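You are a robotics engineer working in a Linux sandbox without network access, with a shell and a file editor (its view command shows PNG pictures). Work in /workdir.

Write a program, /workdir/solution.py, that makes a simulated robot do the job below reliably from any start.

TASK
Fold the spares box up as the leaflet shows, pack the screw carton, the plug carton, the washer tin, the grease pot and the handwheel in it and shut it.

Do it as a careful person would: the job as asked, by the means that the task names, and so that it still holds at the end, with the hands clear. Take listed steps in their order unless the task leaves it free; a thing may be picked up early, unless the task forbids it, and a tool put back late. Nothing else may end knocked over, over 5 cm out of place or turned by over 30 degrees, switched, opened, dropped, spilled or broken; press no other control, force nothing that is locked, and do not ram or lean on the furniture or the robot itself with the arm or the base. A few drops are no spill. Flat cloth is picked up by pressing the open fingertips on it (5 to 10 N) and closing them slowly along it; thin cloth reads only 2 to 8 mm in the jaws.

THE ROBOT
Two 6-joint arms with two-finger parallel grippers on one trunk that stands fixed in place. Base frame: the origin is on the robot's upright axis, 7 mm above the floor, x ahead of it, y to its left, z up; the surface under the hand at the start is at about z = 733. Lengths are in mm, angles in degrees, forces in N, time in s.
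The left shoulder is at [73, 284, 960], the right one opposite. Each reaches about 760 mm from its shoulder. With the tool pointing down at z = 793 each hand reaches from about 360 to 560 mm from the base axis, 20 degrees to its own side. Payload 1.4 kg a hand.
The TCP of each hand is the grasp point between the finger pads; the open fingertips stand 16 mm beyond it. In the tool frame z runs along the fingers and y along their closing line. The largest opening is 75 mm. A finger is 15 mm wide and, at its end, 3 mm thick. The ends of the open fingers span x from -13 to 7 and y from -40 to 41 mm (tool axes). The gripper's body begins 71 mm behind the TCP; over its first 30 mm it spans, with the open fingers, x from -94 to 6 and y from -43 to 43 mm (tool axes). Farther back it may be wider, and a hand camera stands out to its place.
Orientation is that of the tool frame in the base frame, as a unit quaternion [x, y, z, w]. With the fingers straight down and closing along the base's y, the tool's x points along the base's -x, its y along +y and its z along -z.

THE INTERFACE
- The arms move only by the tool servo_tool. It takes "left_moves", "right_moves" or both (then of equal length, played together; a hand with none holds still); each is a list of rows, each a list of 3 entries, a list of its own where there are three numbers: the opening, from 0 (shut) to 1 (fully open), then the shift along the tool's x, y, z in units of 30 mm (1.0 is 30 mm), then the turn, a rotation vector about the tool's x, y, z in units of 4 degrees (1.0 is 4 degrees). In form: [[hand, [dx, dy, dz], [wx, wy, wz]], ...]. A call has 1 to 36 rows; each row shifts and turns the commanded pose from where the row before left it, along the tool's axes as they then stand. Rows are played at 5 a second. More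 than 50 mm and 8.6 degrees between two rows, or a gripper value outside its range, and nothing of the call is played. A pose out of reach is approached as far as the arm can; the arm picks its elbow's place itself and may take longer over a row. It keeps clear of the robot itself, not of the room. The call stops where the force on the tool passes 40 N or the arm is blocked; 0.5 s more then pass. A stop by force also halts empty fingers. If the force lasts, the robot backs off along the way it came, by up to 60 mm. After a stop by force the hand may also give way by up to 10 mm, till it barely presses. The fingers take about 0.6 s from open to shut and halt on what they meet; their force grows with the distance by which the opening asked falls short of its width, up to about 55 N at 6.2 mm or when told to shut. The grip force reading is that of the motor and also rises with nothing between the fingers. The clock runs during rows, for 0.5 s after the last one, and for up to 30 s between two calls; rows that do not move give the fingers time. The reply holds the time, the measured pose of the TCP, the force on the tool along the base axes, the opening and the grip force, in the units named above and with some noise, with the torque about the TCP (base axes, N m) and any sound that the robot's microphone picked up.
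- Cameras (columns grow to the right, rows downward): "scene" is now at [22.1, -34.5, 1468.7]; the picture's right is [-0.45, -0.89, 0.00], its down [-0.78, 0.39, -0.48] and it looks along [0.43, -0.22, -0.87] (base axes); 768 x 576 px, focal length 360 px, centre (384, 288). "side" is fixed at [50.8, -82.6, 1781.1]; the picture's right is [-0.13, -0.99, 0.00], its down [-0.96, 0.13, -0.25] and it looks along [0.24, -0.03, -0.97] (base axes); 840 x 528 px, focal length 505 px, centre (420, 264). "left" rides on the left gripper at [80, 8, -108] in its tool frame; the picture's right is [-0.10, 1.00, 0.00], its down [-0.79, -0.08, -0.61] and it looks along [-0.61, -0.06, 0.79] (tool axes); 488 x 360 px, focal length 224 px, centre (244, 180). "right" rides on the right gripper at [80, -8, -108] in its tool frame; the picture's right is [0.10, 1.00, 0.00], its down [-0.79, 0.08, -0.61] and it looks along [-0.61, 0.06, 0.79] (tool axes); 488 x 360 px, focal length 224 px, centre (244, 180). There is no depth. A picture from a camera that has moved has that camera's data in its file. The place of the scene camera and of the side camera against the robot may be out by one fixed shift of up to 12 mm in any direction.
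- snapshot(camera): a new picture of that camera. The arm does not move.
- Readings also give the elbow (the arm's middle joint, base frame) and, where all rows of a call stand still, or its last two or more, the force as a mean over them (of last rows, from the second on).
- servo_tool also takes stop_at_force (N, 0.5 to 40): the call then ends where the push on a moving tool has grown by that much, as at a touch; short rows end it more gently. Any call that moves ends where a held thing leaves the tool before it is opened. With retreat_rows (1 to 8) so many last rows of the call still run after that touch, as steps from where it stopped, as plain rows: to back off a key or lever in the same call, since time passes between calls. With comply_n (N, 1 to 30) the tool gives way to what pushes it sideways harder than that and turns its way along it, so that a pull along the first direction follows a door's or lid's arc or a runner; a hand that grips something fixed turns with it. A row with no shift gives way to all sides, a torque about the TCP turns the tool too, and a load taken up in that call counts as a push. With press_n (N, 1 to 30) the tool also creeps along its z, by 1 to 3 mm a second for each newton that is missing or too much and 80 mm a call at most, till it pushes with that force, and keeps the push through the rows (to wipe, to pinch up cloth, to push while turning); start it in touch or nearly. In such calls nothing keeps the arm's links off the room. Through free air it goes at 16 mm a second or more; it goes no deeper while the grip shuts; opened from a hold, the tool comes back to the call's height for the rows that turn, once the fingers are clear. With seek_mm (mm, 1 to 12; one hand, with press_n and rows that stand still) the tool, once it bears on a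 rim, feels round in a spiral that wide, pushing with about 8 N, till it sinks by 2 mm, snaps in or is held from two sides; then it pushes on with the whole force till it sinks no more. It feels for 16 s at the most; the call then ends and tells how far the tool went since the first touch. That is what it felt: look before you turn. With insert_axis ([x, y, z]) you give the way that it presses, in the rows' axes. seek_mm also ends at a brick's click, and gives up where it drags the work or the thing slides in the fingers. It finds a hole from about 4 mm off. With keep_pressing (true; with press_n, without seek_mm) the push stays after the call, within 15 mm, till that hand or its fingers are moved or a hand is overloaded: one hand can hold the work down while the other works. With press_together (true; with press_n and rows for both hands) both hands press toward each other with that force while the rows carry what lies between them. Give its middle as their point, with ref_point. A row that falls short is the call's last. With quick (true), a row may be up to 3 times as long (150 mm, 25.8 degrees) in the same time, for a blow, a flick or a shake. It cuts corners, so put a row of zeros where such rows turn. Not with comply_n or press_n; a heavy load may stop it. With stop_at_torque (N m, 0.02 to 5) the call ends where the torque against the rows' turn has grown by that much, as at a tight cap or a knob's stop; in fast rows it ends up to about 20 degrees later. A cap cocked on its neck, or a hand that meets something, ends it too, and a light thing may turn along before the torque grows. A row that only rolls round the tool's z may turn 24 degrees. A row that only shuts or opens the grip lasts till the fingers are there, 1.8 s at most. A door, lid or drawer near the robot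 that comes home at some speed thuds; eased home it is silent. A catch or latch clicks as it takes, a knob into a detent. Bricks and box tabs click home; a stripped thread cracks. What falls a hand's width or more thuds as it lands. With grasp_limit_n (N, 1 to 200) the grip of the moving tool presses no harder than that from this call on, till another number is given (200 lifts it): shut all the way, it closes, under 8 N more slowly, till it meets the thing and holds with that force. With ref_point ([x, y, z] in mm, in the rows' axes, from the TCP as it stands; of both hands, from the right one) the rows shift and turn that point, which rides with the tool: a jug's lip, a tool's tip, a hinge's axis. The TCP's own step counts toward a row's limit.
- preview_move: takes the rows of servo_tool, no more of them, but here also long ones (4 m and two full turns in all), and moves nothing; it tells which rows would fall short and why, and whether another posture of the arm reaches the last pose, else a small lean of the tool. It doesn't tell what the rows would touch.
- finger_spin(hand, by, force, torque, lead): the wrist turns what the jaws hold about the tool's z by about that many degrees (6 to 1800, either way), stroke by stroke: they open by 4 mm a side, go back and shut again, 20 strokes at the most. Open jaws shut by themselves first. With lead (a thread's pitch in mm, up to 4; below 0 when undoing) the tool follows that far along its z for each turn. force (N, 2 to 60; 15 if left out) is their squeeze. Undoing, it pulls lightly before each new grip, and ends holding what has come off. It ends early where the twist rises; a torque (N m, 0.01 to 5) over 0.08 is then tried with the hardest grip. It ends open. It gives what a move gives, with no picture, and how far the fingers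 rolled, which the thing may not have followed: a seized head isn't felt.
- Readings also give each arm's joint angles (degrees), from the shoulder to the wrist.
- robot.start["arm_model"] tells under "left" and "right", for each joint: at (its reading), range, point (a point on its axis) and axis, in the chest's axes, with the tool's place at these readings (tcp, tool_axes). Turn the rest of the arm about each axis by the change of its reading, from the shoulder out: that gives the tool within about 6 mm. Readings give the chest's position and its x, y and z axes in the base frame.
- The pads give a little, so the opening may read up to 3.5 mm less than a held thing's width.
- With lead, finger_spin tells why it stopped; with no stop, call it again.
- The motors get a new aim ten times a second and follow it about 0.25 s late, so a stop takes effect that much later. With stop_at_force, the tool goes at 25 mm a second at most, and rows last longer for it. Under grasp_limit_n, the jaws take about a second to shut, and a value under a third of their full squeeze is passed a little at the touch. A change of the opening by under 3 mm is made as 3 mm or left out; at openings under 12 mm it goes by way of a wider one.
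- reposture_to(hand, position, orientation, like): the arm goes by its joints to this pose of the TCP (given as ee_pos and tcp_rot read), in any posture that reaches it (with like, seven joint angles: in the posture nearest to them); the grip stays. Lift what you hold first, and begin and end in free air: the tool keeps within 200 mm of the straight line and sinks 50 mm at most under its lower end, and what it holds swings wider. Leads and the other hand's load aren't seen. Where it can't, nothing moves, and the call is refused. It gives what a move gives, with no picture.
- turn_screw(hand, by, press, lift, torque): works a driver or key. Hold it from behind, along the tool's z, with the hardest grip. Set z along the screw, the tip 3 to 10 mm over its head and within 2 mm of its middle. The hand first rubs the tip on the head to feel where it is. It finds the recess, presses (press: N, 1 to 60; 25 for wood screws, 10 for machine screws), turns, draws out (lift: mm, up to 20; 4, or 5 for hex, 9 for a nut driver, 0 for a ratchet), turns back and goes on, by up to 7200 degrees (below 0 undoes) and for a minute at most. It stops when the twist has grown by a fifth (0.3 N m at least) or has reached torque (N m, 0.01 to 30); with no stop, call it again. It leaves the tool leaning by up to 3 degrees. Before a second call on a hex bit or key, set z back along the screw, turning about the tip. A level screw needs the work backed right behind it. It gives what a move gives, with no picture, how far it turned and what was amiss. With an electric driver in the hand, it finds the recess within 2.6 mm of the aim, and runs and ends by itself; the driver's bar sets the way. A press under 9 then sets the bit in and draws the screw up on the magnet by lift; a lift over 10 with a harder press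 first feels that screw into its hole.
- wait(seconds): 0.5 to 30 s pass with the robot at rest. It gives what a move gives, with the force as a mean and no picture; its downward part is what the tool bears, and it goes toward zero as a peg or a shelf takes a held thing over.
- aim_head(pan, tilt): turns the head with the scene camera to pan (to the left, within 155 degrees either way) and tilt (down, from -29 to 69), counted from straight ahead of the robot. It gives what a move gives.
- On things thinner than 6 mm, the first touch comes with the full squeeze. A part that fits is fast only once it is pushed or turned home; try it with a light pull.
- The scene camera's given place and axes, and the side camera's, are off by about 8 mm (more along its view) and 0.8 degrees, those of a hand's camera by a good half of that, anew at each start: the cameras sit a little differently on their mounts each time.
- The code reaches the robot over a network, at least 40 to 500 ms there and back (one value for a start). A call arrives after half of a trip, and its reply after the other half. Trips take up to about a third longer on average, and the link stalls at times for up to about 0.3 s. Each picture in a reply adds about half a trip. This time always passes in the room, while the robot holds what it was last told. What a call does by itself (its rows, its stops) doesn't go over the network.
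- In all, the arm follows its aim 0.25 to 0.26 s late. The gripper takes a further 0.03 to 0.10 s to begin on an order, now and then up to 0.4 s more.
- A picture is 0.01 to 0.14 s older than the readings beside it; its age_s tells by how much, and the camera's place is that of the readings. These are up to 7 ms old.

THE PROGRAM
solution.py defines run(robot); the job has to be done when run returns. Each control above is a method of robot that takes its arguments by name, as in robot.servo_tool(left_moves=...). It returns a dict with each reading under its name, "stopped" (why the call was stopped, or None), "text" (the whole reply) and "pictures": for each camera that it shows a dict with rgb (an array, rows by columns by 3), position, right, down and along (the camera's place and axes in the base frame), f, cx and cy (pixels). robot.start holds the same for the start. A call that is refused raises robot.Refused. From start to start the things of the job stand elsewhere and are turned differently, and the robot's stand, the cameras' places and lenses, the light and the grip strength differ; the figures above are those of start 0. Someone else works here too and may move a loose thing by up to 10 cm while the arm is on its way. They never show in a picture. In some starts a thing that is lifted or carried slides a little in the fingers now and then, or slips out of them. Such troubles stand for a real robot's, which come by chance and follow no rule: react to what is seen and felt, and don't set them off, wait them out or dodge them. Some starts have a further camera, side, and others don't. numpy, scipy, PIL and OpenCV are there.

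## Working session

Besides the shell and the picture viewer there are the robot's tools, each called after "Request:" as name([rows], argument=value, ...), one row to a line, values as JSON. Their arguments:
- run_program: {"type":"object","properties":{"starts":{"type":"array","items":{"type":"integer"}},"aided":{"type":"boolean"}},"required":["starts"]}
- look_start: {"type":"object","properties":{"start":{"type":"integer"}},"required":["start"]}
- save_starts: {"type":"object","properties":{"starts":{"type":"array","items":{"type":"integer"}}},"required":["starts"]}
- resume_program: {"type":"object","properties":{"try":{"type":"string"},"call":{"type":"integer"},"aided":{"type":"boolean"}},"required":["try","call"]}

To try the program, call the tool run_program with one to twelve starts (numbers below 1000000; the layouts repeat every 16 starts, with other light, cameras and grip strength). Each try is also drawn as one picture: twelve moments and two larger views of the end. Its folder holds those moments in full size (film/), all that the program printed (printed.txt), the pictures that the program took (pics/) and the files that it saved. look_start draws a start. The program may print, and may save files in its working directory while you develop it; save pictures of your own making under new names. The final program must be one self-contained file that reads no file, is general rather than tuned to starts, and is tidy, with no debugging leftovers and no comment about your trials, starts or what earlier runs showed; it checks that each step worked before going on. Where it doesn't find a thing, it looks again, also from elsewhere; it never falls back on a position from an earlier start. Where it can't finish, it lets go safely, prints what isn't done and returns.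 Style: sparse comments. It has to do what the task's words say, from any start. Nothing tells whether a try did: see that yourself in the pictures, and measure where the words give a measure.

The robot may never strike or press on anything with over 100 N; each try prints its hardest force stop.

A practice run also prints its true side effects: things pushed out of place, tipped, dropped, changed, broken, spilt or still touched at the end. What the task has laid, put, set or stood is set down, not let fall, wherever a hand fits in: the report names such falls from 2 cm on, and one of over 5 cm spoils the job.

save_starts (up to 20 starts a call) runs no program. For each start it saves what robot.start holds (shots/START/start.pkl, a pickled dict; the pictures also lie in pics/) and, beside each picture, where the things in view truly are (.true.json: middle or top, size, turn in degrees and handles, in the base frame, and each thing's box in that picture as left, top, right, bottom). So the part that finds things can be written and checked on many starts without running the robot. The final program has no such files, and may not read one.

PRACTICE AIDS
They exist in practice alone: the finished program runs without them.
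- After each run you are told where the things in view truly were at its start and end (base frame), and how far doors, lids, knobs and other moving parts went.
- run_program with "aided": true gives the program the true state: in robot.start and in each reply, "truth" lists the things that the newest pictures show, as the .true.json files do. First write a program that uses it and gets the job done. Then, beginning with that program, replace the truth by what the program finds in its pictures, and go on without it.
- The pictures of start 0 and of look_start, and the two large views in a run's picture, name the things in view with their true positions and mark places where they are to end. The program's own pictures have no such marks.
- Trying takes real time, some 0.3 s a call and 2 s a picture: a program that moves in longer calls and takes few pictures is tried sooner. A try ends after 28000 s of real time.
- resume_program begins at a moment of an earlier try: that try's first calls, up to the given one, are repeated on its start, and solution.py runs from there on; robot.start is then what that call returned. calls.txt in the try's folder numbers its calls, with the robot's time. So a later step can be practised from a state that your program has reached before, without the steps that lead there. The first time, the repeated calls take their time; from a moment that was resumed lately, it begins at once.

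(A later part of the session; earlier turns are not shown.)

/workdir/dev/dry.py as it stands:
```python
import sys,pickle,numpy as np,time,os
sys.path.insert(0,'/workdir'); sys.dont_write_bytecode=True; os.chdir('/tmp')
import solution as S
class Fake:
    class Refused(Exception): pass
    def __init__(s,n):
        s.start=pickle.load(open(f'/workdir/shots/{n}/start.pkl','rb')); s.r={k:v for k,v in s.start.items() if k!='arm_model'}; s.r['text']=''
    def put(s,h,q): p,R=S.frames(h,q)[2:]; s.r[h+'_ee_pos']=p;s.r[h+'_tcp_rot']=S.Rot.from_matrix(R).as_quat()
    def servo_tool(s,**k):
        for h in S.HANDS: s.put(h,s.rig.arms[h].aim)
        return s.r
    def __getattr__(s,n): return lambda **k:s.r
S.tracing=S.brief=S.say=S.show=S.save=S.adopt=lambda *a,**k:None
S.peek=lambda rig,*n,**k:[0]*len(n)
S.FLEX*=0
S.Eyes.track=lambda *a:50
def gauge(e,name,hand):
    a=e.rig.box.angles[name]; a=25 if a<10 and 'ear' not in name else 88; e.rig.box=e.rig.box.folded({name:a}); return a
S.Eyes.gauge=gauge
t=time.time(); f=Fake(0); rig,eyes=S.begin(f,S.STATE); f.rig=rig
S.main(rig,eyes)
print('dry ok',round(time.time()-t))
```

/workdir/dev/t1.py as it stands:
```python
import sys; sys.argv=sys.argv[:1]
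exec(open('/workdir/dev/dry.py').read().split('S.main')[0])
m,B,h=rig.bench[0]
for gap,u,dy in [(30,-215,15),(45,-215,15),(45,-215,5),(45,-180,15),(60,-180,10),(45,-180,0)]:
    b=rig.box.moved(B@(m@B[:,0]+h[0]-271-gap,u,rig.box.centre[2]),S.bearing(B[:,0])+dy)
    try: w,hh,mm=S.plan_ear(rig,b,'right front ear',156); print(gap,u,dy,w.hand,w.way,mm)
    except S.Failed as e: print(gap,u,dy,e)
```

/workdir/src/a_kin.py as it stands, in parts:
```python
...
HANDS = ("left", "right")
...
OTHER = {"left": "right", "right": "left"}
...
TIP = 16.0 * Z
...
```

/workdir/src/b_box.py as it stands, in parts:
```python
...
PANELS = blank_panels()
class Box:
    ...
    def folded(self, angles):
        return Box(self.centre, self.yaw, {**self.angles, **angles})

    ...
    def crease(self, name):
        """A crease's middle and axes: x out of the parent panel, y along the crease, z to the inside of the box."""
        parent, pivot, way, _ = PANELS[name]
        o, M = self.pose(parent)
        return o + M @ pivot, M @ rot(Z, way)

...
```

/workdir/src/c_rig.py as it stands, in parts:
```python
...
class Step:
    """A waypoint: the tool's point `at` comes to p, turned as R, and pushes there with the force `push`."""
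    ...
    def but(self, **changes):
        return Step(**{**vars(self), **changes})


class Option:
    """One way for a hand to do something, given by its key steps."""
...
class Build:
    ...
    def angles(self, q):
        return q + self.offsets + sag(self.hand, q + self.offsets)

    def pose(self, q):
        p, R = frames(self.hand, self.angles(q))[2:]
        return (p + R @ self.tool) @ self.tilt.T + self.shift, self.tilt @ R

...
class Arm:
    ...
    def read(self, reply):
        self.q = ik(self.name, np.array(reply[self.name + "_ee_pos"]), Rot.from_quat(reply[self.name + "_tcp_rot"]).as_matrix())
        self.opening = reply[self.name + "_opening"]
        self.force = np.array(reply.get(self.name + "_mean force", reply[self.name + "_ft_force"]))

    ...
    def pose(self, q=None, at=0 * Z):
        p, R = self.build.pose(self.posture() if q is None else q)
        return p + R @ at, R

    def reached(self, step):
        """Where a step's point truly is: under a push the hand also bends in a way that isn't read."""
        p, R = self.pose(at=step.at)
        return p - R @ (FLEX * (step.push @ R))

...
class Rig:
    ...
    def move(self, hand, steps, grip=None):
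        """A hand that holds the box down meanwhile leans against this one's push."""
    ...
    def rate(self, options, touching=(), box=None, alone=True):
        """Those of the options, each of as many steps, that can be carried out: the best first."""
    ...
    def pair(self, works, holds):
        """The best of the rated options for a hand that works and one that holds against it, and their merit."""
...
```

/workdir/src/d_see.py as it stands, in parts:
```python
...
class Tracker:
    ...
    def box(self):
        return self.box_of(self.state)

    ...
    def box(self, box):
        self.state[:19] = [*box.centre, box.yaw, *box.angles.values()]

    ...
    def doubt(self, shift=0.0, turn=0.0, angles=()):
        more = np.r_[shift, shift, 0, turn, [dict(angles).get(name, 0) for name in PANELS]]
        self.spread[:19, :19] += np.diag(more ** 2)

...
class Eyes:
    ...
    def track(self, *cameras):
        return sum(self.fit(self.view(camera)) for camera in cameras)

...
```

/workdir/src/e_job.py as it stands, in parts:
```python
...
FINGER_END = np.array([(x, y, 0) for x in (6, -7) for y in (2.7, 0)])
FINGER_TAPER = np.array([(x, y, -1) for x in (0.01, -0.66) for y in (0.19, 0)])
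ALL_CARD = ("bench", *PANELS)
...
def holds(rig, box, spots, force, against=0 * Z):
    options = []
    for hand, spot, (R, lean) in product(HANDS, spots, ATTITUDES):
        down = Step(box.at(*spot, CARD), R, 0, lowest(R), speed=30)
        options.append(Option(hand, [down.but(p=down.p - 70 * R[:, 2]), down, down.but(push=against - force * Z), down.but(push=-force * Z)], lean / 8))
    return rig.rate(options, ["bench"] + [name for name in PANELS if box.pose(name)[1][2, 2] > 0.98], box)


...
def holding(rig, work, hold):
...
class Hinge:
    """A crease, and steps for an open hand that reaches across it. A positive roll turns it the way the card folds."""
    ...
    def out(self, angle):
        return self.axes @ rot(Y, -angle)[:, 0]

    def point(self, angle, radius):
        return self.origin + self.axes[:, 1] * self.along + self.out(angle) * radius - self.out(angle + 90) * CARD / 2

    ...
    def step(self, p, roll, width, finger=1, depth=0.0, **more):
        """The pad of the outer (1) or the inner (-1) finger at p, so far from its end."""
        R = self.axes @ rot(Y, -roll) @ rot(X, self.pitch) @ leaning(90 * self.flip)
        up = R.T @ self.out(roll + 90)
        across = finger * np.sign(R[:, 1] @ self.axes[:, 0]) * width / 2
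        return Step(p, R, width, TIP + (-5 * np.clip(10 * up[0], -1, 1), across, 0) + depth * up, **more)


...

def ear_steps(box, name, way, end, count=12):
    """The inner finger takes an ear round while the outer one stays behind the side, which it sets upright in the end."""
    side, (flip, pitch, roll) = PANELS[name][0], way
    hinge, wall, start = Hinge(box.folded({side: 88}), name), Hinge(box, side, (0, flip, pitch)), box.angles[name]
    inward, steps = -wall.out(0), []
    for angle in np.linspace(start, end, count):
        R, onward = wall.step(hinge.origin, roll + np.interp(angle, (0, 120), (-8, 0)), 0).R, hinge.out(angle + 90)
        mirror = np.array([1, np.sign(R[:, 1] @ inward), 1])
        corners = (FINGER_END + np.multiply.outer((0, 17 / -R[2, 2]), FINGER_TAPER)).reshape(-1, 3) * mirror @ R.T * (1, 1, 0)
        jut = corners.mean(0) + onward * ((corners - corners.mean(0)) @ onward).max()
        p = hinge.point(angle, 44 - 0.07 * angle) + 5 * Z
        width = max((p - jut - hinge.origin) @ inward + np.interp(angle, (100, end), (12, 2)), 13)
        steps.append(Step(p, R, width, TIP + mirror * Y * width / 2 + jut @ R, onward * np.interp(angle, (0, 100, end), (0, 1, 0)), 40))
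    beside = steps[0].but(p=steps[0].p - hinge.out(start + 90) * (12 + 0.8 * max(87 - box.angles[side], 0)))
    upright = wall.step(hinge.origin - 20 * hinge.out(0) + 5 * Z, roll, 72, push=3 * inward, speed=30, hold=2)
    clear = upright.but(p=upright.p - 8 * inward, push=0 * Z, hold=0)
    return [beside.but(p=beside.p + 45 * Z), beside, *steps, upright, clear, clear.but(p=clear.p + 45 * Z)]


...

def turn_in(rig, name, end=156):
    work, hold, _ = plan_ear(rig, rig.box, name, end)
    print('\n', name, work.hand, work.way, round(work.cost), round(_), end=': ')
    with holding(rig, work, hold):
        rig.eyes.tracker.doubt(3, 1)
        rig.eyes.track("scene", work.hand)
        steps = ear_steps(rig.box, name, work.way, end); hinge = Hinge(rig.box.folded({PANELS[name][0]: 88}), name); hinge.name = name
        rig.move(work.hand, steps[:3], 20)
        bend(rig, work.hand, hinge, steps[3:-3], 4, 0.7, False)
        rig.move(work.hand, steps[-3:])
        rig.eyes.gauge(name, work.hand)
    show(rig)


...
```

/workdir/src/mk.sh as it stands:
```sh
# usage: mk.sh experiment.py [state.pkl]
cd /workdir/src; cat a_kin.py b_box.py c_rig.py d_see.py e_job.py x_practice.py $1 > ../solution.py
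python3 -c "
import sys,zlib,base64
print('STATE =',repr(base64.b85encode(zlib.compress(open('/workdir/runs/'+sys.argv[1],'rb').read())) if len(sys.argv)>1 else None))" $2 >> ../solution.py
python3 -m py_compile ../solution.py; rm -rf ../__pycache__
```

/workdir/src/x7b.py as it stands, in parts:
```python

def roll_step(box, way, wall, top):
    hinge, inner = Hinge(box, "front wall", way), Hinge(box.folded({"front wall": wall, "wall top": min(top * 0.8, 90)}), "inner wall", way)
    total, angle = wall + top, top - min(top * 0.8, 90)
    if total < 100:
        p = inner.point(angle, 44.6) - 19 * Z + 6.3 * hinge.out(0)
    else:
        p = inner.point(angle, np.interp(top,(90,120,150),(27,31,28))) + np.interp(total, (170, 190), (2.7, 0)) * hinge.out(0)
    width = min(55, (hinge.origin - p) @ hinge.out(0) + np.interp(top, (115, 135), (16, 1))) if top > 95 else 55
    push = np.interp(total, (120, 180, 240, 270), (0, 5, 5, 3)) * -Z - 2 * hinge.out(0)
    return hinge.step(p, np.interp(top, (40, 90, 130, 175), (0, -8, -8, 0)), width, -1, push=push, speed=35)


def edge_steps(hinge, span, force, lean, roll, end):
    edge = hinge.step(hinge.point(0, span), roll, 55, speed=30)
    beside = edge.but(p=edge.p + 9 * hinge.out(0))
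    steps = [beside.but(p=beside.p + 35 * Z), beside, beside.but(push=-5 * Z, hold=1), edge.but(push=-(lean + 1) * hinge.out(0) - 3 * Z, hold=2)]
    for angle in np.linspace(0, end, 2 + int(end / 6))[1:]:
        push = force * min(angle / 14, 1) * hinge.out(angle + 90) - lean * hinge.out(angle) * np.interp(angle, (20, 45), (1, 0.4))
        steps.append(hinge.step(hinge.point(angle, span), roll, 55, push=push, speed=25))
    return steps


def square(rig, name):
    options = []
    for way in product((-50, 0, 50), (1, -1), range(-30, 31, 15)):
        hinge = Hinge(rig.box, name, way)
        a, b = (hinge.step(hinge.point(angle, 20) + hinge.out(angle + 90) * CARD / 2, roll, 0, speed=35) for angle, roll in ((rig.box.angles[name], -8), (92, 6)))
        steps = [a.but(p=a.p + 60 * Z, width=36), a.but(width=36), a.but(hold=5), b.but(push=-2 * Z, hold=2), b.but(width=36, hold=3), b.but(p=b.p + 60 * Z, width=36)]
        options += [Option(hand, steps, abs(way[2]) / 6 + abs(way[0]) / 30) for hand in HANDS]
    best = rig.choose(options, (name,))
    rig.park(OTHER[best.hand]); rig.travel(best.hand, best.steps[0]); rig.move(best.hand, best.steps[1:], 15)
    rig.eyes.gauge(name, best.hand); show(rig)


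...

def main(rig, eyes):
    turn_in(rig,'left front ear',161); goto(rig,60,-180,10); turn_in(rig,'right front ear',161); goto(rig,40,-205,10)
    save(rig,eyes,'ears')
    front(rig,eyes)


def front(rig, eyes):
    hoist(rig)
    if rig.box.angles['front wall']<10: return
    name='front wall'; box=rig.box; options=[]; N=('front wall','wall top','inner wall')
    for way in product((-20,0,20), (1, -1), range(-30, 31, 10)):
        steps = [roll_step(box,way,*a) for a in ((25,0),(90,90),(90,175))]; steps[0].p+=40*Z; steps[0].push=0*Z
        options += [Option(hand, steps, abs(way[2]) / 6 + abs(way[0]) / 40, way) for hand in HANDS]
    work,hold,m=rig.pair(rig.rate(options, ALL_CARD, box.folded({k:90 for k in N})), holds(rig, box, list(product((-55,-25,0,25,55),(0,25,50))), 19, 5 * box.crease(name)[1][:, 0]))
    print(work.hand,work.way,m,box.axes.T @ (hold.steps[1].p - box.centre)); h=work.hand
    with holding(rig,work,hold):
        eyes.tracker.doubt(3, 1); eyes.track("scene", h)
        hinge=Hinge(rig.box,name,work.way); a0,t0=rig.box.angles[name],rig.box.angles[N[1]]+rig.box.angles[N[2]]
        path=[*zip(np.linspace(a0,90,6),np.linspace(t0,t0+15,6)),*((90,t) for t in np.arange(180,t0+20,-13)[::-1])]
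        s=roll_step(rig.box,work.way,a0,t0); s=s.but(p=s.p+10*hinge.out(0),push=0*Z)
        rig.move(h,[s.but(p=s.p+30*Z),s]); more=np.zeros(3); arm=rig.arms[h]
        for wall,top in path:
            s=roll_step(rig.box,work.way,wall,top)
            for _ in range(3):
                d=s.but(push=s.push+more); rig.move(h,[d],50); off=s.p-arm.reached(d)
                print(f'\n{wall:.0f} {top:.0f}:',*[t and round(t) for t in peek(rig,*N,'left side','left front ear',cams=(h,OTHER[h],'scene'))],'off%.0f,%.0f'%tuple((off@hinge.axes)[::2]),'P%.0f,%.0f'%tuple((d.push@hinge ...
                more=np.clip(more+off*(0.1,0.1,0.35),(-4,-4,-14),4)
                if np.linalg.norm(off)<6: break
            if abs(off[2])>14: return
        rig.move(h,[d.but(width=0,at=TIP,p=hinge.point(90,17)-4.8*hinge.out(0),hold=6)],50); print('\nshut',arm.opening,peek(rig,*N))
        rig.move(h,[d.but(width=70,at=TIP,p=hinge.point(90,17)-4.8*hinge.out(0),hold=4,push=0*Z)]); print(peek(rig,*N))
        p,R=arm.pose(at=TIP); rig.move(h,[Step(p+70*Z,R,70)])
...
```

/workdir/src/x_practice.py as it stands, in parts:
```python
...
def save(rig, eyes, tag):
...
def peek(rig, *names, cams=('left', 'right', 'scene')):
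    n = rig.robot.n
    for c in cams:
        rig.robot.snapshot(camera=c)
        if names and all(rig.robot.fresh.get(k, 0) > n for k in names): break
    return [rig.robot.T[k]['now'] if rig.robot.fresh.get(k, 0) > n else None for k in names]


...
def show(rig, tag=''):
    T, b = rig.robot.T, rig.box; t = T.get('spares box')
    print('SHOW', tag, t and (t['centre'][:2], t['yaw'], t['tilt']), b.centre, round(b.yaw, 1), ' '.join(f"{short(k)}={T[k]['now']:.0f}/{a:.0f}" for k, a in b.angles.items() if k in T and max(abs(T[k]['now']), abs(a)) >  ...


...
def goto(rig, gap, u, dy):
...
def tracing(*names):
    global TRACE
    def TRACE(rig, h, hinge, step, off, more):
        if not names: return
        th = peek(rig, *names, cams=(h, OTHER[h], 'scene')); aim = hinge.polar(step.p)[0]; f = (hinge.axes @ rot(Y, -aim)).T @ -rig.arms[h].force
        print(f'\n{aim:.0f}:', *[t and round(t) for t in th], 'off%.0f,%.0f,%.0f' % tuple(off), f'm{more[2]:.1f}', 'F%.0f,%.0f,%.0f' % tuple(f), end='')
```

```bash
cd /workdir/src && python3 - <<'EOF'
s=open('e_job.py').read()
a=s.index('def ear_steps'); b=s.index('def turn_in')
s=s[:a]+'''def ear_steps(box, name, way, end, count=15):
    """The inner finger takes an ear round while the outer one stays behind the side, which it sets upright in the end."""
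    side, (flip, pitch, roll) = PANELS[name][0], way
    hinge, wall, start = Hinge(box.folded({side: 88}), name), Hinge(box, side, (0, flip, pitch)), box.angles[name]
    inward, steps = -wall.out(0), []
    for angle in np.linspace(start, end, count):
        R, onward = wall.step(hinge.origin, np.interp(angle, (40, 120), (roll, 0)), 0).R, hinge.out(angle + 90)
        mirror, depth = np.array([1, np.sign(R[:, 1] @ inward), 1]), np.interp(angle, (-30, 0, 40, 110), (24, 36, 35, 20))
        corners = (FINGER_END + np.multiply.outer((0, depth / -R[2, 2]), FINGER_TAPER)).reshape(-1, 3) * mirror @ R.T * (1, 1, 0)
        ahead = corners @ onward
        jut = np.average(corners, 0, np.exp(ahead / 3))
        jut += onward * (ahead.max() - jut @ onward)
        p = hinge.point(angle, 42 - 0.03 * angle) + (22 - depth) * Z
        width = max((p - jut - hinge.origin) @ inward + np.interp(angle, (100, end), (12, 2)), 13)
        steps.append(Step(p, R, width, TIP + mirror * Y * width / 2 + jut @ R, onward * np.interp(angle, (start, 100, end), (0, 1, 0)), 40))
    beside = steps[0].but(p=steps[0].p - hinge.out(start + 90) * (10 + 0.8 * max(87 - box.angles[side], 0)))
    upright = wall.step(hinge.origin - 20 * hinge.out(0) + 5 * Z, 0, 72, push=3 * inward, speed=30, hold=2)
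    clear = upright.but(p=upright.p - 8 * inward, push=0 * Z, hold=0)
    return [beside.but(p=beside.p + 55 * Z), beside, *steps, upright, clear, clear.but(p=clear.p + 45 * Z)]


def plan_ear(rig, box, name, end):
    options, hinge = [], Hinge(box, name)
    for way in product((1, -1), range(-30, 31, 10), (-15, -5)):
        steps = ear_steps(box, name, way, end, 4)
        overhang = max((FINGER_TAPER @ steps[2].R.T @ hinge.out(180)).max(), 0)
        options += [Option(hand, steps, abs(way[1]) / 8 + 5 + way[2] / 3 + 20 * overhang, way) for hand in HANDS]
    return rig.pair(rig.rate(options, (name, PANELS[name][0]), box), holds(rig, box, list(product((-55, 55), (-165, -55, 55, 116))), 16))


'''+s[b:]
open('e_job.py','w').write(s)
s=open('x7b.py').read()
s=s.replace("    turn_in(rig,'left front ear',161); goto(rig,60,-180,10); turn_in(rig,'right front ear',161); goto(rig,40,-205,10)\n","""    tracing('left front ear','left side'); turn_in(rig,'left front ear',160); goto(rig,60,-180,10); tracing('right front ear','right side'); turn_in(rig,'right front ear',160)
    if min(rig.box.angles[h+' front ear'] for h in HANDS)<70: return
    goto(rig,40,-205,10)
""")
open('x7b.py','w').write(s)
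EOF
sh mk.sh x7b.py 062_start12/sides.pkl && python3 ../dev/dry.py 2>&1| cut -c1-200 | head -14; python3 ../dev/t1.py
```

```text
 left front ear right (1, 0, -5) 4 -20: peak 160 more 1.3 n14 drag 50 [0. 0.] 0 
 right front ear left (-1, -10, -5) 8 -24: peak 158 more 1.7 n14 drag 50 [0. 0.] 0 right (20, 1, 20) -24.392315024006976 [25. 50.  3.]
[0, 0, 0]
[0, 0, 0]
[0, 0, 0]
peak 98 more 3.3 n16 peak 64 more 0.6 n4 right (0, 1, 10) -12.648431915203435 [55. 50.  3.]

25 0: 0 0 0 0 0 off-1,0 P-2,0 F0,-1
38 3: 0 0 0 0 0 off-1,0 P-2,0 F0,-1
51 6: 0 0 0 0 0 off-1,0 P-2,0 F0,-1
64 9: 0 0 0 0 0 off-1,0 P-2,0 F0,-1
77 12: 0 0 0 0 0 off-1,0 P-2,0 F0,-1
90 15: 0 0 0 0 0 off-1,0 P-3,0 F0,-1
30 -215 15 the two hands cannot get there together
45 -215 15 left (-1, -30, -5) -40.99448978336253
45 -215 5 left (-1, -30, -5) -40.927741223827994
45 -180 15 left (-1, -30, -5) -40.59787341961441
60 -180 10 left (-1, -10, -5) -24.56462801520089
45 -180 0 left (-1, -20, -5) -30.453473810946086
```

Request:
resume_program(try="062_start12", call=277, aided=true)

```text
start 12: the program ran to its end; ended at 611 s after 84 calls; force stops 0; side effects: none; picture: runs/064_start12/film.png
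truly, at the start (base frame, mm): spares box middle [340.0, 34.0, 742.0], turned 44.0 degrees; screw carton middle [490.0, -228.0, 752.0], turned -105.0 degrees; spares box inside top [339.0, 35.0, 744.0], turned 44.0 degrees; plug carton middle [673.0, -34.0, 752.0], turned -43.0 degrees; washer tin middle [559.0, -162.0, 751.0], turned 178.0 degrees; grease pot middle [594.0, -225.0, 753.0], turned -139.0 degrees; handwheel middle [603.0, 69.0, 753.0], turned 52.0 degrees; spares box back wall middle [259.0, 117.0, 742.0], turned to -0.0 degrees (shut 90.0, open 0.0); spares box left front ear middle [332.0, -138.0, 742.0], turned to -0.0 degrees (shut 90.0, open 0.0); spares box right side middle [430.0, 122.0, 742.0], turned to 0.0 degrees (shut 90.0, open 0.0); spares box right back ear middle [349.0, 205.0, 742.0], turned to 0.0 degrees (shut 90.0, open 0.0); leaflet middle [459.0, 287.0, 888.0], turned -51.0 degrees; spares box left side middle [250.0, -54.0, 742.0], turned to 0.0 degrees (shut 90.0, open 0.0); spares box left back ear middle [169.0, 29.0, 742.0], turned to 0.0 degrees (shut 90.0, open 0.0); spares box front wall middle [421.0, -49.0, 742.0], turned to -0.0 degrees (shut 90.0, open 0.0); spares box lid middle [181.0, 196.0, 742.0], turned to 0.0 degrees (shut 90.0, open 0.0)
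truly, at the end (base frame, mm): spares box middle [308.0, 34.0, 743.0], turned 50.0 degrees; screw carton middle [490.0, -228.0, 752.0], turned -105.0 degrees; spares box inside top [307.0, 35.0, 744.0], turned 50.0 degrees; plug carton middle [673.0, -34.0, 752.0], turned -43.0 degrees; washer tin middle [559.0, -162.0, 751.0], turned 178.0 degrees; grease pot middle [594.0, -225.0, 753.0], turned -139.0 degrees; handwheel middle [603.0, 69.0, 753.0], turned 52.0 degrees; spares box left front ear middle [341.0, -92.0, 767.0], turned to 54.2 degrees (shut 90.0, open 0.0); spares box inner wall middle [441.0, -75.0, 742.0], turned to 0.6 degrees (shut 90.0, open 0.0); spares box wall top middle [419.0, -58.0, 742.0], turned to 0.5 degrees (shut 90.0, open 0.0); spares box front wall middle [398.0, -40.0, 743.0], turned to -1.2 degrees (shut 90.0, open 0.0); spares box left side middle [244.0, -43.0, 767.0], turned to 92.6 degrees (shut 90.0, open 0.0); spares box right front ear middle [460.0, 34.0, 767.0], turned to 4.8 degrees (shut 90.0, open 0.0); spares box right lid wing middle [205.0, 271.0, 742.0], turned to 0.0 degrees (shut 90.0, open 0.0); spares box right back ear middle [300.0, 194.0, 768.0], turned to -42.9 degrees (shut 90.0, open 0.0); leaflet middle [459.0, 287.0, 888.0], turned -51.0 degrees
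truly, parts that move: spares box back wall turns from 90 (shut) to 0 (open) degrees: -0 at the start, -0 to 0.9 on the way, 0.3 at the end; spares box left front ear turns from 90 (shut) to 0 (open) degrees: -0 at the start, -41.9 to 104.6 on the way, 54.2 at the end; spares box right side turns from 90 (shut) to 0 (open) degrees: 0 at the start, 0 to 107.3 on the way, 95.1 at the end; spares box right back ear turns from 90 (shut) to 0 (open) degrees: 0 at the start, -43 to 0 on the way, -42.9 at the end; spares box left side turns from 90 (shut) to 0 (open) degrees: 0 at the start, 0 to 96.6 on the way, 92.6 at the end; spares box left back ear turns from 90 (shut) to 0 (open) degrees: 0 at the start, -41.9 to 0 on the way, -41.9 at the end; spares box front wall turns from 90 (shut) to 0 (open) degrees: -0 at the start, -7 to -0 on the way, -1.2 at the end; spares box lid turns from 90 (shut) to 0 (open) degrees: 0 at the start, 0 to 0.1 on the way, 0 at the end

 left front ear right (1, 0, -5) 4 -20: 
-28: -32 94 off-0,-0,1 m0.0 F1,0,3
-14: -17 94 off-2,1,-1 m0.2 F0,1,3
0: -5 94 off2,-0,2 m-0.1 F3,2,2
15: 13 None off4,-1,-0 m0.5 F2,1,2
29: 20 None off1,0,2 m0.3 F1,0,1
44: 32 96 off2,1,3 m0.9 F1,1,2
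59: 37 97 off4,-2,9 m1.6 F0,2,5
59: 53 95 off11,2,-1 m3.9 F0,0,4
73: 104 87 off16,-0,-16 m3.8 F-0,-0,1slip 60 [ 16.2  -0.  -16.2] SHOW  ([355.0, 27.0], 53.0, 0) [368.7  21.5 739.2] 53.6 fw=-1/-2 ls=93/93 lfe=54/54 lbe=-42/-42 rs=95/95 rbe=-43/-42
drag 67 [ 2. -3.] 0 
 right front ear left (-1, -20, -5) 13 -31: 
-29: -35 95 off1,1,1 m0.0 F4,-1,2
-15: -20 94 off-1,-0,-1 m0.3 F4,-0,1
-1: -6 95 off4,0,-1 m0.1 F5,-1,-0
14: 6 95 off3,0,0 m-0.2 F5,-0,-2
29: 23 96 off1,3,-1 m-0.2 F-3,0,3
43: 24 99 off0,0,5 m-0.4 F-2,1,5
43: 25 100 off1,-1,4 m1.0 F-3,-1,6
58: 25 104 off6,-3,8 m2.0 F-2,-1,7
58: 25 105 off9,-3,4 m3.9 F-3,-0,8
73: 25 107 off16,-3,4 m4.0 F0,-2,6slip 50 [16.1 -2.6  4.2] SHOW  ([308.0, 34.0], 50.0, 0) [322.2  27.9 739.3] 50.6 ls=93/93 lfe=54/55 lbe=-42/-42 rs=95/95 rfe=5/5 rbe=-43/-43
```

```bash
cd /workdir/src && python3 - <<'EOF'
s=open('e_job.py').read()
s=s.replace("hinge.point(angle, 42 - 0.03 * angle)","hinge.point(angle, np.interp(angle, (20, 160), (49, 36)))")
open('e_job.py','w').write(s)
s=open('x7b.py').read()
s=s.replace("def square(rig, name):","def square(rig, name, goal):").replace("((rig.box.angles[name], -8), (92, 6))","((rig.box.angles[name], rig.box.angles[name]-90), (goal, goal-90))")
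s=s.replace("tracing('left front ear','left side');","square(rig,'left side',76); square(rig,'right side',76); tracing('left front ear','left side');")
open('x7b.py','w').write(s)
EOF
sh mk.sh x7b.py 062_start12/sides.pkl && python3 ../dev/dry.py 2>&1| cut -c1-200 | head -3
```

```text
 left front ear right (1, 0, -5) 4 -17: peak 160 more 1.4 n14 drag 50 [0. 0.] 0 
 right front ear left (-1, -20, -5) 13 -27: peak 158 more 1.8 n14 drag 50 [0. 0.] 0 right (20, 1, 20) -20.68906454745246 [25. 50.  3.]
```

Request:
resume_program(try="062_start12", call=277, aided=true)

```text
start 12: the program ran to its end; ended at 829 s after 238 calls; force stops 0; side effects: none; picture: runs/065_start12/film.png
truly, at the start (base frame, mm): spares box middle [340.0, 34.0, 742.0], turned 44.0 degrees; screw carton middle [490.0, -228.0, 752.0], turned -105.0 degrees; spares box inside top [339.0, 35.0, 744.0], turned 44.0 degrees; plug carton middle [673.0, -34.0, 752.0], turned -43.0 degrees; washer tin middle [559.0, -162.0, 751.0], turned 178.0 degrees; grease pot middle [594.0, -225.0, 753.0], turned -139.0 degrees; handwheel middle [603.0, 69.0, 753.0], turned 52.0 degrees; spares box back wall middle [259.0, 117.0, 742.0], turned to -0.0 degrees (shut 90.0, open 0.0); spares box left front ear middle [332.0, -138.0, 742.0], turned to -0.0 degrees (shut 90.0, open 0.0); spares box right side middle [430.0, 122.0, 742.0], turned to 0.0 degrees (shut 90.0, open 0.0); spares box right back ear middle [349.0, 205.0, 742.0], turned to 0.0 degrees (shut 90.0, open 0.0); leaflet middle [459.0, 287.0, 888.0], turned -51.0 degrees; spares box left side middle [250.0, -54.0, 742.0], turned to 0.0 degrees (shut 90.0, open 0.0); spares box left back ear middle [169.0,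 29.0, 742.0], turned to 0.0 degrees (shut 90.0, open 0.0); spares box front wall middle [421.0, -49.0, 742.0], turned to -0.0 degrees (shut 90.0, open 0.0); spares box lid middle [181.0, 196.0, 742.0], turned to 0.0 degrees (shut 90.0, open 0.0)
truly, at the end (base frame, mm): spares box middle [347.0, 29.0, 742.0], turned 49.0 degrees; screw carton middle [490.0, -228.0, 752.0], turned -105.0 degrees; spares box inside top [346.0, 30.0, 744.0], turned 49.0 degrees; plug carton middle [673.0, -34.0, 752.0], turned -43.0 degrees; washer tin middle [611.0, -159.0, 751.0], turned 177.0 degrees; grease pot middle [594.0, -225.0, 753.0], turned -139.0 degrees; handwheel middle [603.0, 69.0, 753.0], turned 52.0 degrees; spares box right back ear middle [344.0, 190.0, 767.0], turned to -41.1 degrees (shut 90.0, open 0.0); spares box back wall middle [260.0, 105.0, 742.0], turned to 0.0 degrees (shut 90.0, open 0.0); spares box right side middle [414.0, 105.0, 767.0], turned to 90.0 degrees (shut 90.0, open 0.0); spares box lid middle [176.0, 178.0, 742.0], turned to -0.0 degrees (shut 90.0, open 0.0); spares box right lid wing middle [250.0, 268.0, 742.0], turned to 0.0 degrees (shut 90.0, open 0.0); spares box left back ear middle [186.0, 10.0, 767.0], turned to -41.6 degrees (shut 90.0, open 0.0); spares box left side middle [280.0, -48.0, 767.0], turned to 90.0 degrees (shut 90.0, open 0.0); spares box right front ear middle [462.0, 24.0, 767.0], turned to 87.4 degrees (shut 90.0, open 0.0); leaflet middle [459.0, 287.0, 888.0], turned -51.0 degrees
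truly, parts that move: spares box back wall turns from 90 (shut) to 0 (open) degrees: -0 at the start, -0 to 0.7 on the way, 0 at the end; spares box left front ear turns from 90 (shut) to 0 (open) degrees: -0 at the start, -41.9 to 156.7 on the way, 87.4 at the end; spares box right side turns from 90 (shut) to 0 (open) degrees: 0 at the start, 0 to 96.3 on the way, 90 at the end; spares box right back ear turns from 90 (shut) to 0 (open) degrees: 0 at the start, -43 to 0 on the way, -41.1 at the end; spares box left side turns from 90 (shut) to 0 (open) degrees: 0 at the start, 0 to 94.4 on the way, 90 at the end; spares box left back ear turns from 90 (shut) to 0 (open) degrees: 0 at the start, -41.9 to 0 on the way, -41.6 at the end; spares box front wall turns from 90 (shut) to 0 (open) degrees: -0 at the start, -3.1 to 90.6 on the way, 52.2 at the end; spares box lid turns from 90 (shut) to 0 (open) degrees: 0 at the start, 0 to 0.1 on the way, -0 at the end
-0,-1,3
131: 122 83 off4,-1,2 m-0.1 F1,-1,1
146: 137 83 off5,-0,1 m0.5 F0,-1,3
160: 157 86 off6,-0,0 m0.8 F1,-0,3peak 160 more 0.8 n14 157 r30 y-1 a153 F1,-0,3 H22 | SHOW  ([352.0, 24.0], 53.0, 0) [365.3  18.7 739.5] 52.9 ls=92/92 lfe=84/84 lbe=-42/-42 rs=83/83 rfe=-42/-43 rbe=-41/-41
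drag 75 [3. 0.] -1 
 right front ear left (-1, -20, -5) 13 -28: 
-28: -31 83 off2,-1,3 m0.0 F6,-0,2
-14: -12 83 off3,-2,-1 m0.6 F1,-1,0
0: -3 93 off7,-0,-1 m0.4 F4,0,-0
15: 10 94 off5,1,-2 m0.2 F4,-1,-2
29: 24 94 off3,3,-1 m-0.2 F-3,0,4
44: 29 96 off1,-0,4 m-0.4 F-3,-0,4
58: 39 96 off1,-4,7 m0.7 F-2,-0,6
58: 41 96 off2,-4,5 m2.5 F-1,-1,3
58: 47 94 off4,-5,2 m3.8 F-3,-2,8
73: 78 92 off12,-1,-7 m4.0 F-0,-2,7
88: 101 92 off11,3,-7 m2.3 F1,-2,6
102: 119 92 off6,5,-8 m0.5 F2,1,4
116: 108 91 off3,0,4 m-1.6 F3,1,4
131: 123 90 off3,-1,4 m-0.6 F3,0,3
145: 143 87 off3,-1,0 m0.4 F2,0,1
160: 158 86 off4,-0,-0 m0.5 F6,0,1peak 160 more 0.5 n16 158 r33 y1 a154 F6,-0,1 H19 | SHOW  ([315.0, 39.0], 49.0, 0) [327.4  33.1 739.7] 48.7 ls=92/92 lfe=84/84 lbe=-42/-42 rs=92/92 rfe=84/85 rbe=-41/-41
drag 86 [ 0. -0.] 0 <ears@132>
right (20, 1, 20) -22.637731928247945 [25. 50.  3.]
[4.5, 2.9, 2.4]
[1.0, 1.3, 1.4]
[0.9, 1.3, 1.3]
peak 99 more 0.1 n18 90 r86 y21 a99 F-2,-1,4 H25 | peak 70 more -1.2 n5 63 r105 y20 a145 F-4,0,-2 H23 | SHOW  ([347.0, 29.0], 49.0, 0) [359.8  23.4 739.7] 49.0 fw=51/52 wt=30/29 iw=2/2 ls=88/88 lfe=86/86 lbe=-42/-42 rs=89/89 rfe=86/86 rbe=-41/-41
<hoist@179>
right (0, 1, 10) -11.631586253491262 [55. 50.  3.]

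52 31: 55 31 2 88 86 off5,1 P-2,0 F-3,0
52 31: 55 31 2 88 86 off6,1 P-1,0 F-1,0
52 31: 55 31 2 88 86 off4,1 P-1,1 F-2,2
60 34: 58 31 2 88 87 off-3,-1 P-0,1 F-2,0
67 37: 66 33 2 88 88 off-2,-1 P-1,1 F-1,-1
75 40: 74 34 2 88 88 off-2,-1 P-1,0 F-1,-1
82 43: 81 37 2 88 89 off-3,-1 P-1,-0 F-2,-2
90 46: 89 39 3 88 90 off-3,-2 P-2,-2 F-2,-2
90 63: 90 55 7 88 90 off2,1 P-2,-4 F-2,-4
90 76: 90 65 9 88 90 off2,0 P-2,-4 F-1,-5
90 89: 90 79 10 89 90 off1,2 P-1,-5 F-1,-6
90 102: 90 89 10 89 90 off-4,-1 P-1,-5 F-3,-5
90 115: 90 96 12 90 90 off-4,-4 P-2,-5 F-3,-7
90 128: 90 98 19 90 90 off4,-2 P-2,-6 F-1,-7
90 141: 90 98 41 90 90 off-0,-1 P-2,-7 F-2,-7
90 154: 90 97 55 90 90 off0,0 P-2,-7 F-2,-9
90 167: 89 97 62 90 90 off1,-2 P-2,-6 F-3,-7
90 180: 89 97 63 90 90 off3,-3 P-2,-6 F-4,-10
shut 17.4 [88.7, 95.7, 64.1]
[53.4, 56.7, 34.9]
SHOW  ([348.0, 28.0], 49.0, 0) [360.4  23.  739.3] 48.6 fw=52/52 wt=57/57 iw=35/36 ls=90/90 lfe=87/87 lbe=-42/-41 rs=90/90 rfe=87/87 rbe=-41/-41
<front@238>
```

```bash
cd /workdir/src && head -12 ../runs/065_start12/printed.txt | cut -c1-170; python3 - <<'EOF'
s=open('x7b.py').read()
a=s.index('def edge_steps'); b=s.index('def main')
s='''

def roll_step(box, way, wall, top):
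    first = min(top * 0.9, 96)
    hinge, inner = Hinge(box, "front wall", way), Hinge(box.folded({"front wall": wall, "wall top": first}), "inner wall", way)
    total, angle = wall + top, top - first
    if total < 100:
        p = inner.point(angle, 44.6) - 19 * Z + 6.3 * hinge.out(0)
    else:
        p = inner.point(angle, np.interp(top, (90, 120, 160), (27, 31, 37))) + np.interp(total, (170, 190), (2.7, 0)) * hinge.out(0)
    width = min(55, (hinge.origin - p) @ hinge.out(0) + np.interp(top, (115, 135, 160), (16, 5, 8))) if top > 95 else 55
    push = np.interp(total, (120, 180, 230, 250), (0, 5, 5, 3)) * -Z - 2 * hinge.out(0)
    return hinge.step(p, np.interp(top, (40, 90, 120, 160), (0, -8, -8, 14)), width, -1, push=push, speed=35)


'''+s[a:b]+'''def main(rig, eyes):
    name='front wall'; box=rig.box; options=[]; N=('front wall','wall top','inner wall')
    for way in product((-20,0,20), (1, -1), range(-30, 31, 10)):
        steps = [roll_step(box,way,*a) for a in ((52,30),(90,90),(90,160))]; steps[0].p+=30*Z; steps[0].push=0*Z
        options += [Option(hand, steps, abs(way[2]) / 6 + abs(way[0]) / 40, way) for hand in HANDS]
    work,hold,m=rig.pair(rig.rate(options, ALL_CARD, box.folded({k:90 for k in N})), holds(rig, box, list(product((-55,-25,0,25,55),(0,25,50))), 19, 5 * box.crease(name)[1][:, 0]))
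    print(work.hand,work.way,m,box.axes.T @ (hold.steps[1].p - box.centre)); h=work.hand
    with holding(rig,work,hold):
        eyes.tracker.doubt(3, 1); eyes.track("scene", h)
        hinge=Hinge(rig.box,name,work.way); a0,t0=rig.box.angles[name],rig.box.angles[N[1]]+rig.box.angles[N[2]]
        path=[*zip(np.linspace(a0,90,4),np.linspace(t0,t0+15,4)),*((90,t) for t in np.arange(160,t0+20,-13)[::-1])]
        s=roll_step(rig.box,work.way,a0,t0); s=s.but(p=s.p+12*hinge.out(0),push=0*Z)
        rig.move(h,[s.but(p=s.p+30*Z),s]); more=np.zeros(3); arm=rig.arms[h]
        def tell(tag,d): print(tag,peek(rig,*N,cams=(h,OTHER[h],'scene')),arm.opening,((arm.pose(at=d.at)[0]-hinge.origin)@hinge.axes)[::2],'F%.0f,%.0f'%tuple((-arm.force@hinge.axes)[::2]),'H%.0f'%np.linalg.norm(rig.arms[OTHER[h]].force))
        for wall,top in path:
            s=roll_step(rig.box,work.way,wall,top)
            for _ in range(3):
                d=s.but(push=s.push+more); rig.move(h,[d],15); off=s.p-arm.reached(d)
                more=np.clip(more+off*(0.1,0.1,0.35),(-4,-4,-14),4)
                if np.linalg.norm(off)<6: break
            if top>130: tell(top,d)
        save(rig,eyes,'rolled')
        p=hinge.point(90,9)-7*hinge.out(0)
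        for grip in (30,55):
            d=hinge.step(p,18,0,push=-5*Z,hold=6); rig.move(h,[d],grip); tell(grip,d)
        d=hinge.step(p,0,0,push=-5*Z,hold=3); rig.move(h,[d],grip); tell('level',d)
        d=d.but(width=70,hold=4,push=0*Z); rig.move(h,[d]); tell('open',d)
        p,R=arm.pose(at=TIP); rig.move(h,[Step(p+70*Z,R,70)])
        eyes.gauge(name,h); show(rig); 
    save(rig,eyes,'front')
'''
open('x7c.py','w').write(s)
EOF
sh mk.sh x7c.py 065_start12/hoist.pkl && python3 ../dev/dry.py 2>&1| cut -c1-200 | head -3
```

```text
SHOW  ([351.0, 24.0], 53.0, 0) [364.9  19.  739.6] 53.5 ls=83/82 lfe=-42/-42 lbe=-42/-42 rs=95/95
SHOW  ([352.0, 24.0], 53.0, 0) [365.6  18.6 739.6] 52.8 ls=83/83 lfe=-42/-41 lbe=-42/-41 rs=83/83 rfe=-42/-43 rbe=-41/-40

 left front ear right (1, 0, -5) 4 -16: 
-27: -25 83 off-1,0,2 m0.0 F0,0,3
-13: -8 83 off-2,2,-1 m0.5 F0,1,3
2: 3 None off3,1,1 m0.2 F3,-1,2
16: 17 None off3,0,-2 m0.4 F2,1,1
30: 24 None off1,0,3 m-0.2 F2,-0,1
45: 42 None off1,-0,-1 m0.5 F1,0,2
59: 53 92 off0,-2,1 m0.3 F1,-0,1
74: 70 91 off1,-1,-0 m0.6 F-0,-2,0
right (20, 1, 10) -18.497044787347676 [25. 50.  3.]
134.0 [0, 0, 0] 74.9 [-30.4  26.5] F0,-1 H1
147.0 [0, 0, 0] 74.9 [-25.9  19.8] F0,-1 H1
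```

Request:
resume_program(try="065_start12", call=456, aided=true)

```text
start 12: the program ran to its end; ended at 832 s after 50 calls; force stops 0; side effects: none; picture: runs/066_start12/film.png
truly, at the start (base frame, mm): spares box middle [340.0, 34.0, 742.0], turned 44.0 degrees; screw carton middle [490.0, -228.0, 752.0], turned -105.0 degrees; spares box inside top [339.0, 35.0, 744.0], turned 44.0 degrees; plug carton middle [673.0, -34.0, 752.0], turned -43.0 degrees; washer tin middle [559.0, -162.0, 751.0], turned 178.0 degrees; grease pot middle [594.0, -225.0, 753.0], turned -139.0 degrees; handwheel middle [603.0, 69.0, 753.0], turned 52.0 degrees; spares box back wall middle [259.0, 117.0, 742.0], turned to -0.0 degrees (shut 90.0, open 0.0); spares box left front ear middle [332.0, -138.0, 742.0], turned to -0.0 degrees (shut 90.0, open 0.0); spares box right side middle [430.0, 122.0, 742.0], turned to 0.0 degrees (shut 90.0, open 0.0); spares box right back ear middle [349.0, 205.0, 742.0], turned to 0.0 degrees (shut 90.0, open 0.0); leaflet middle [459.0, 287.0, 888.0], turned -51.0 degrees; spares box left side middle [250.0, -54.0, 742.0], turned to 0.0 degrees (shut 90.0, open 0.0); spares box left back ear middle [169.0, 29.0, 742.0], turned to 0.0 degrees (shut 90.0, open 0.0); spares box front wall middle [421.0, -49.0, 742.0], turned to -0.0 degrees (shut 90.0, open 0.0); spares box lid middle [181.0, 196.0, 742.0], turned to 0.0 degrees (shut 90.0, open 0.0)
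truly, at the end (base frame, mm): spares box middle [347.0, 28.0, 742.0], turned 49.0 degrees; screw carton middle [490.0, -228.0, 752.0], turned -105.0 degrees; spares box inside top [345.0, 29.0, 744.0], turned 49.0 degrees; plug carton middle [673.0, -34.0, 752.0], turned -43.0 degrees; washer tin middle [559.0, -162.0, 751.0], turned 178.0 degrees; grease pot middle [594.0, -225.0, 753.0], turned -139.0 degrees; handwheel middle [603.0, 69.0, 753.0], turned 52.0 degrees; spares box back wall middle [259.0, 105.0, 742.0], turned to 0.0 degrees (shut 90.0, open 0.0); spares box right back ear middle [343.0, 190.0, 767.0], turned to -41.1 degrees (shut 90.0, open 0.0); spares box right side middle [413.0, 105.0, 767.0], turned to 90.0 degrees (shut 90.0, open 0.0); spares box lid middle [175.0, 178.0, 742.0], turned to -0.0 degrees (shut 90.0, open 0.0); spares box left back ear middle [186.0, 10.0, 767.0], turned to -41.6 degrees (shut 90.0, open 0.0); spares box right lid wing middle [249.0, 267.0, 742.0], turned to 0.0 degrees (shut 90.0, open 0.0); spares box left side middle [280.0, -48.0, 767.0], turned to 90.0 degrees (shut 90.0, open 0.0); spares box left lid wing middle [97.0, 92.0, 742.0], turned to 0.0 degrees (shut 90.0, open 0.0); spares box inner wall middle [419.0, -35.0, 791.0], turned to 65.5 degrees (shut 90.0, open 0.0)
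truly, parts that move: spares box back wall turns from 90 (shut) to 0 (open) degrees: -0 at the start, -0 to 0.7 on the way, 0 at the end; spares box left front ear turns from 90 (shut) to 0 (open) degrees: -0 at the start, -41.9 to 156.7 on the way, 87.4 at the end; spares box right side turns from 90 (shut) to 0 (open) degrees: 0 at the start, 0 to 96.3 on the way, 90 at the end; spares box right back ear turns from 90 (shut) to 0 (open) degrees: 0 at the start, -43 to 0 on the way, -41.1 at the end; spares box left side turns from 90 (shut) to 0 (open) degrees: 0 at the start, 0 to 94.4 on the way, 90 at the end; spares box left back ear turns from 90 (shut) to 0 (open) degrees: 0 at the start, -41.9 to 0 on the way, -41.6 at the end; spares box front wall turns from 90 (shut) to 0 (open) degrees: -0 at the start, -3.1 to 90.6 on the way, 52.3 at the end; spares box lid turns from 90 (shut) to 0 (open) degrees: 0 at the start, 0 to 0.1 on the way, -0 at the end
right (20, 1, 10) -18.497044787347676 [25. 50.  3.]
134.0 [90.5, 98.2, 29.0] 37.2 [-35.9  26.2] F-1,-5 H24
147.0 [90.5, 98.0, 42.2] 32.5 [-30.3  22.2] F-2,-5 H23
160.0 [90.5, 97.9, 56.5] 28.3 [-22.8  19.3] F-1,-8 H17
<rolled@33>
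30 [90.6, 95.1, 62.3] 25.8 [-5.6 23.4] F-3,-15 H17
55 [90.5, 69.8, 110.2] 14.3 [ 0.1 24.3] F-4,-14 H19
level [90.5, 59.2, 120.2] 8.1 [-3.9 24.1] F0,-11 H17
open [56.5, 54.0, 65.5] 70.3 [-8.2  9.4] F1,-0 H19
SHOW  ([348.0, 27.0], 49.0, 0) [360.3  22.9 739.5] 48.6 fw=52/52 wt=54/54 iw=66/65 ls=90/90 lfe=87/87 rs=90/90 rfe=87/87 rbe=-41/-41
<front@50>
```

```bash
cd /workdir/src && cat > x9.py <<'EOF'


def main(rig, eyes):
    N=('front wall','wall top','inner wall'); h='right'; arm=rig.arms[h]; hinge=Hinge(rig.box,N[0],(20,1,10))
    def tell(tag,d): print(tag,peek(rig,*N,cams=(h,OTHER[h],'scene')),arm.opening,((arm.pose(at=d.at)[0]-hinge.origin)@hinge.axes)[::2],'F%.0f,%.0f'%tuple((-arm.force@hinge.axes)[::2]),'H%.0f'%np.linalg.norm(rig.arms[OTHER[h]].force))
    p=hinge.point(90,12)-7*hinge.out(0)
    d=hinge.step(p,18,0,push=-5*Z,hold=6); rig.move(h,[d],55); tell(55,d)
    for grip in (25,10,4):
        rig.move(h,[d],grip); tell(grip,d)
    d=d.but(width=40,hold=4,push=0*Z,p=p+10*Z); rig.move(h,[d]); tell('open',d)
    d=d.but(width=70); rig.move(h,[d]); tell('open',d)
    p,R=arm.pose(at=TIP); rig.move(h,[Step(p+70*Z,R,70)])
    eyes.gauge(N[0],h); show(rig); save(rig,eyes,'front')
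EOF
sh mk.sh x9.py 066_start12/rolled.pkl && python3 ../dev/dry.py 2>&1| tail -1
```

```text
dry ok 0
```

Request:
resume_program(try="066_start12", call=489, aided=true)

```text
start 12: the program ran to its end; ended at 829 s after 19 calls; force stops 0; side effects: spares is still touched; picture: runs/067_start12/film.png
truly, at the start (base frame, mm): spares box middle [340.0, 34.0, 742.0], turned 44.0 degrees; screw carton middle [490.0, -228.0, 752.0], turned -105.0 degrees; spares box inside top [339.0, 35.0, 744.0], turned 44.0 degrees; plug carton middle [673.0, -34.0, 752.0], turned -43.0 degrees; washer tin middle [559.0, -162.0, 751.0], turned 178.0 degrees; grease pot middle [594.0, -225.0, 753.0], turned -139.0 degrees; handwheel middle [603.0, 69.0, 753.0], turned 52.0 degrees; spares box back wall middle [259.0, 117.0, 742.0], turned to -0.0 degrees (shut 90.0, open 0.0); spares box left front ear middle [332.0, -138.0, 742.0], turned to -0.0 degrees (shut 90.0, open 0.0); spares box right side middle [430.0, 122.0, 742.0], turned to 0.0 degrees (shut 90.0, open 0.0); spares box right back ear middle [349.0, 205.0, 742.0], turned to 0.0 degrees (shut 90.0, open 0.0); leaflet middle [459.0, 287.0, 888.0], turned -51.0 degrees; spares box left side middle [250.0, -54.0, 742.0], turned to 0.0 degrees (shut 90.0, open 0.0); spares box left back ear middle [169.0, 29.0, 742.0], turned to 0.0 degrees (shut 90.0, open 0.0); spares box front wall middle [421.0, -49.0, 742.0], turned to -0.0 degrees (shut 90.0, open 0.0); spares box lid middle [181.0, 196.0, 742.0], turned to 0.0 degrees (shut 90.0, open 0.0)
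truly, at the end (base frame, mm): spares box middle [348.0, 27.0, 742.0], turned 49.0 degrees; screw carton middle [490.0, -228.0, 752.0], turned -105.0 degrees; spares box inside top [347.0, 29.0, 744.0], turned 49.0 degrees; plug carton middle [673.0, -34.0, 752.0], turned -43.0 degrees; washer tin middle [559.0, -162.0, 751.0], turned 178.0 degrees; grease pot middle [594.0, -225.0, 753.0], turned -139.0 degrees; handwheel middle [603.0, 69.0, 753.0], turned 52.0 degrees; spares box wall top middle [415.0, -31.0, 792.0], turned to 79.5 degrees (shut 90.0, open 0.0); spares box back wall middle [261.0, 104.0, 742.0], turned to 0.0 degrees (shut 90.0, open 0.0); spares box inner wall middle [412.0, -28.0, 768.0], turned to 99.5 degrees (shut 90.0, open 0.0); spares box front wall middle [417.0, -33.0, 767.0], turned to 89.5 degrees (shut 90.0, open 0.0); spares box right front ear middle [462.0, 24.0, 767.0], turned to 89.6 degrees (shut 90.0, open 0.0); spares box right side middle [415.0, 104.0, 767.0], turned to 90.2 degrees (shut 90.0, open 0.0); spares box right back ear middle [345.0, 189.0, 767.0], turned to -41.1 degrees (shut 90.0, open 0.0); spares box left front ear middle [367.0, -85.0, 767.0], turned to 89.6 degrees (shut 90.0, open 0.0); spares box left side middle [281.0, -49.0, 767.0], turned to 90.2 degrees (shut 90.0, open 0.0)
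truly, parts that move: spares box back wall turns from 90 (shut) to 0 (open) degrees: -0 at the start, -0 to -0 on the way, 0 at the end; spares box left front ear turns from 90 (shut) to 0 (open) degrees: -0 at the start, -0 to 90.1 on the way, 89.6 at the end; spares box right side turns from 90 (shut) to 0 (open) degrees: 0 at the start, 0 to 90.2 on the way, 90.2 at the end; spares box right back ear turns from 90 (shut) to 0 (open) degrees: 0 at the start, -41.1 to 0 on the way, -41.1 at the end; spares box left side turns from 90 (shut) to 0 (open) degrees: 0 at the start, 0 to 90.2 on the way, 90.2 at the end; spares box left back ear turns from 90 (shut) to 0 (open) degrees: 0 at the start, -41.6 to 0 on the way, -41.6 at the end; spares box front wall turns from 90 (shut) to 0 (open) degrees: -0 at the start, -0 to 90.5 on the way, 89.5 at the end; spares box lid turns from 90 (shut) to 0 (open) degrees: 0 at the start, 0 to 0 on the way, -0 at the end
55 [90.5, 70.5, 109.6] 13.4 [-0.8 24.5] F-5,-12 H18
25 [90.5, 78.5, 101.9] 15.1 [ 0.  24.3] F-3,-12 H18
[5 heard: click, click] 10 [90.5, 79.5, 100.9] 15.4 [-0.1 24.3] F-1,-11 H18
4 [90.5, 79.5, 100.8] 16.2 [ 0.  24.1] F-1,-10 H18
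open [89.5, 79.5, 99.5] 40.3 [-5.6 13.2] F-1,2 H18
open [89.5, 79.5, 99.5] 70.3 [-5.1 17.6] F-0,1 H18
SHOW  ([348.0, 27.0], 49.0, 0) [360.4  22.3 739.6] 48.7 fw=90/90 wt=80/80 iw=100/99 ls=90/90 lfe=90/90 rs=90/90 rfe=90/90 rbe=-41/-41
<front@19>
```

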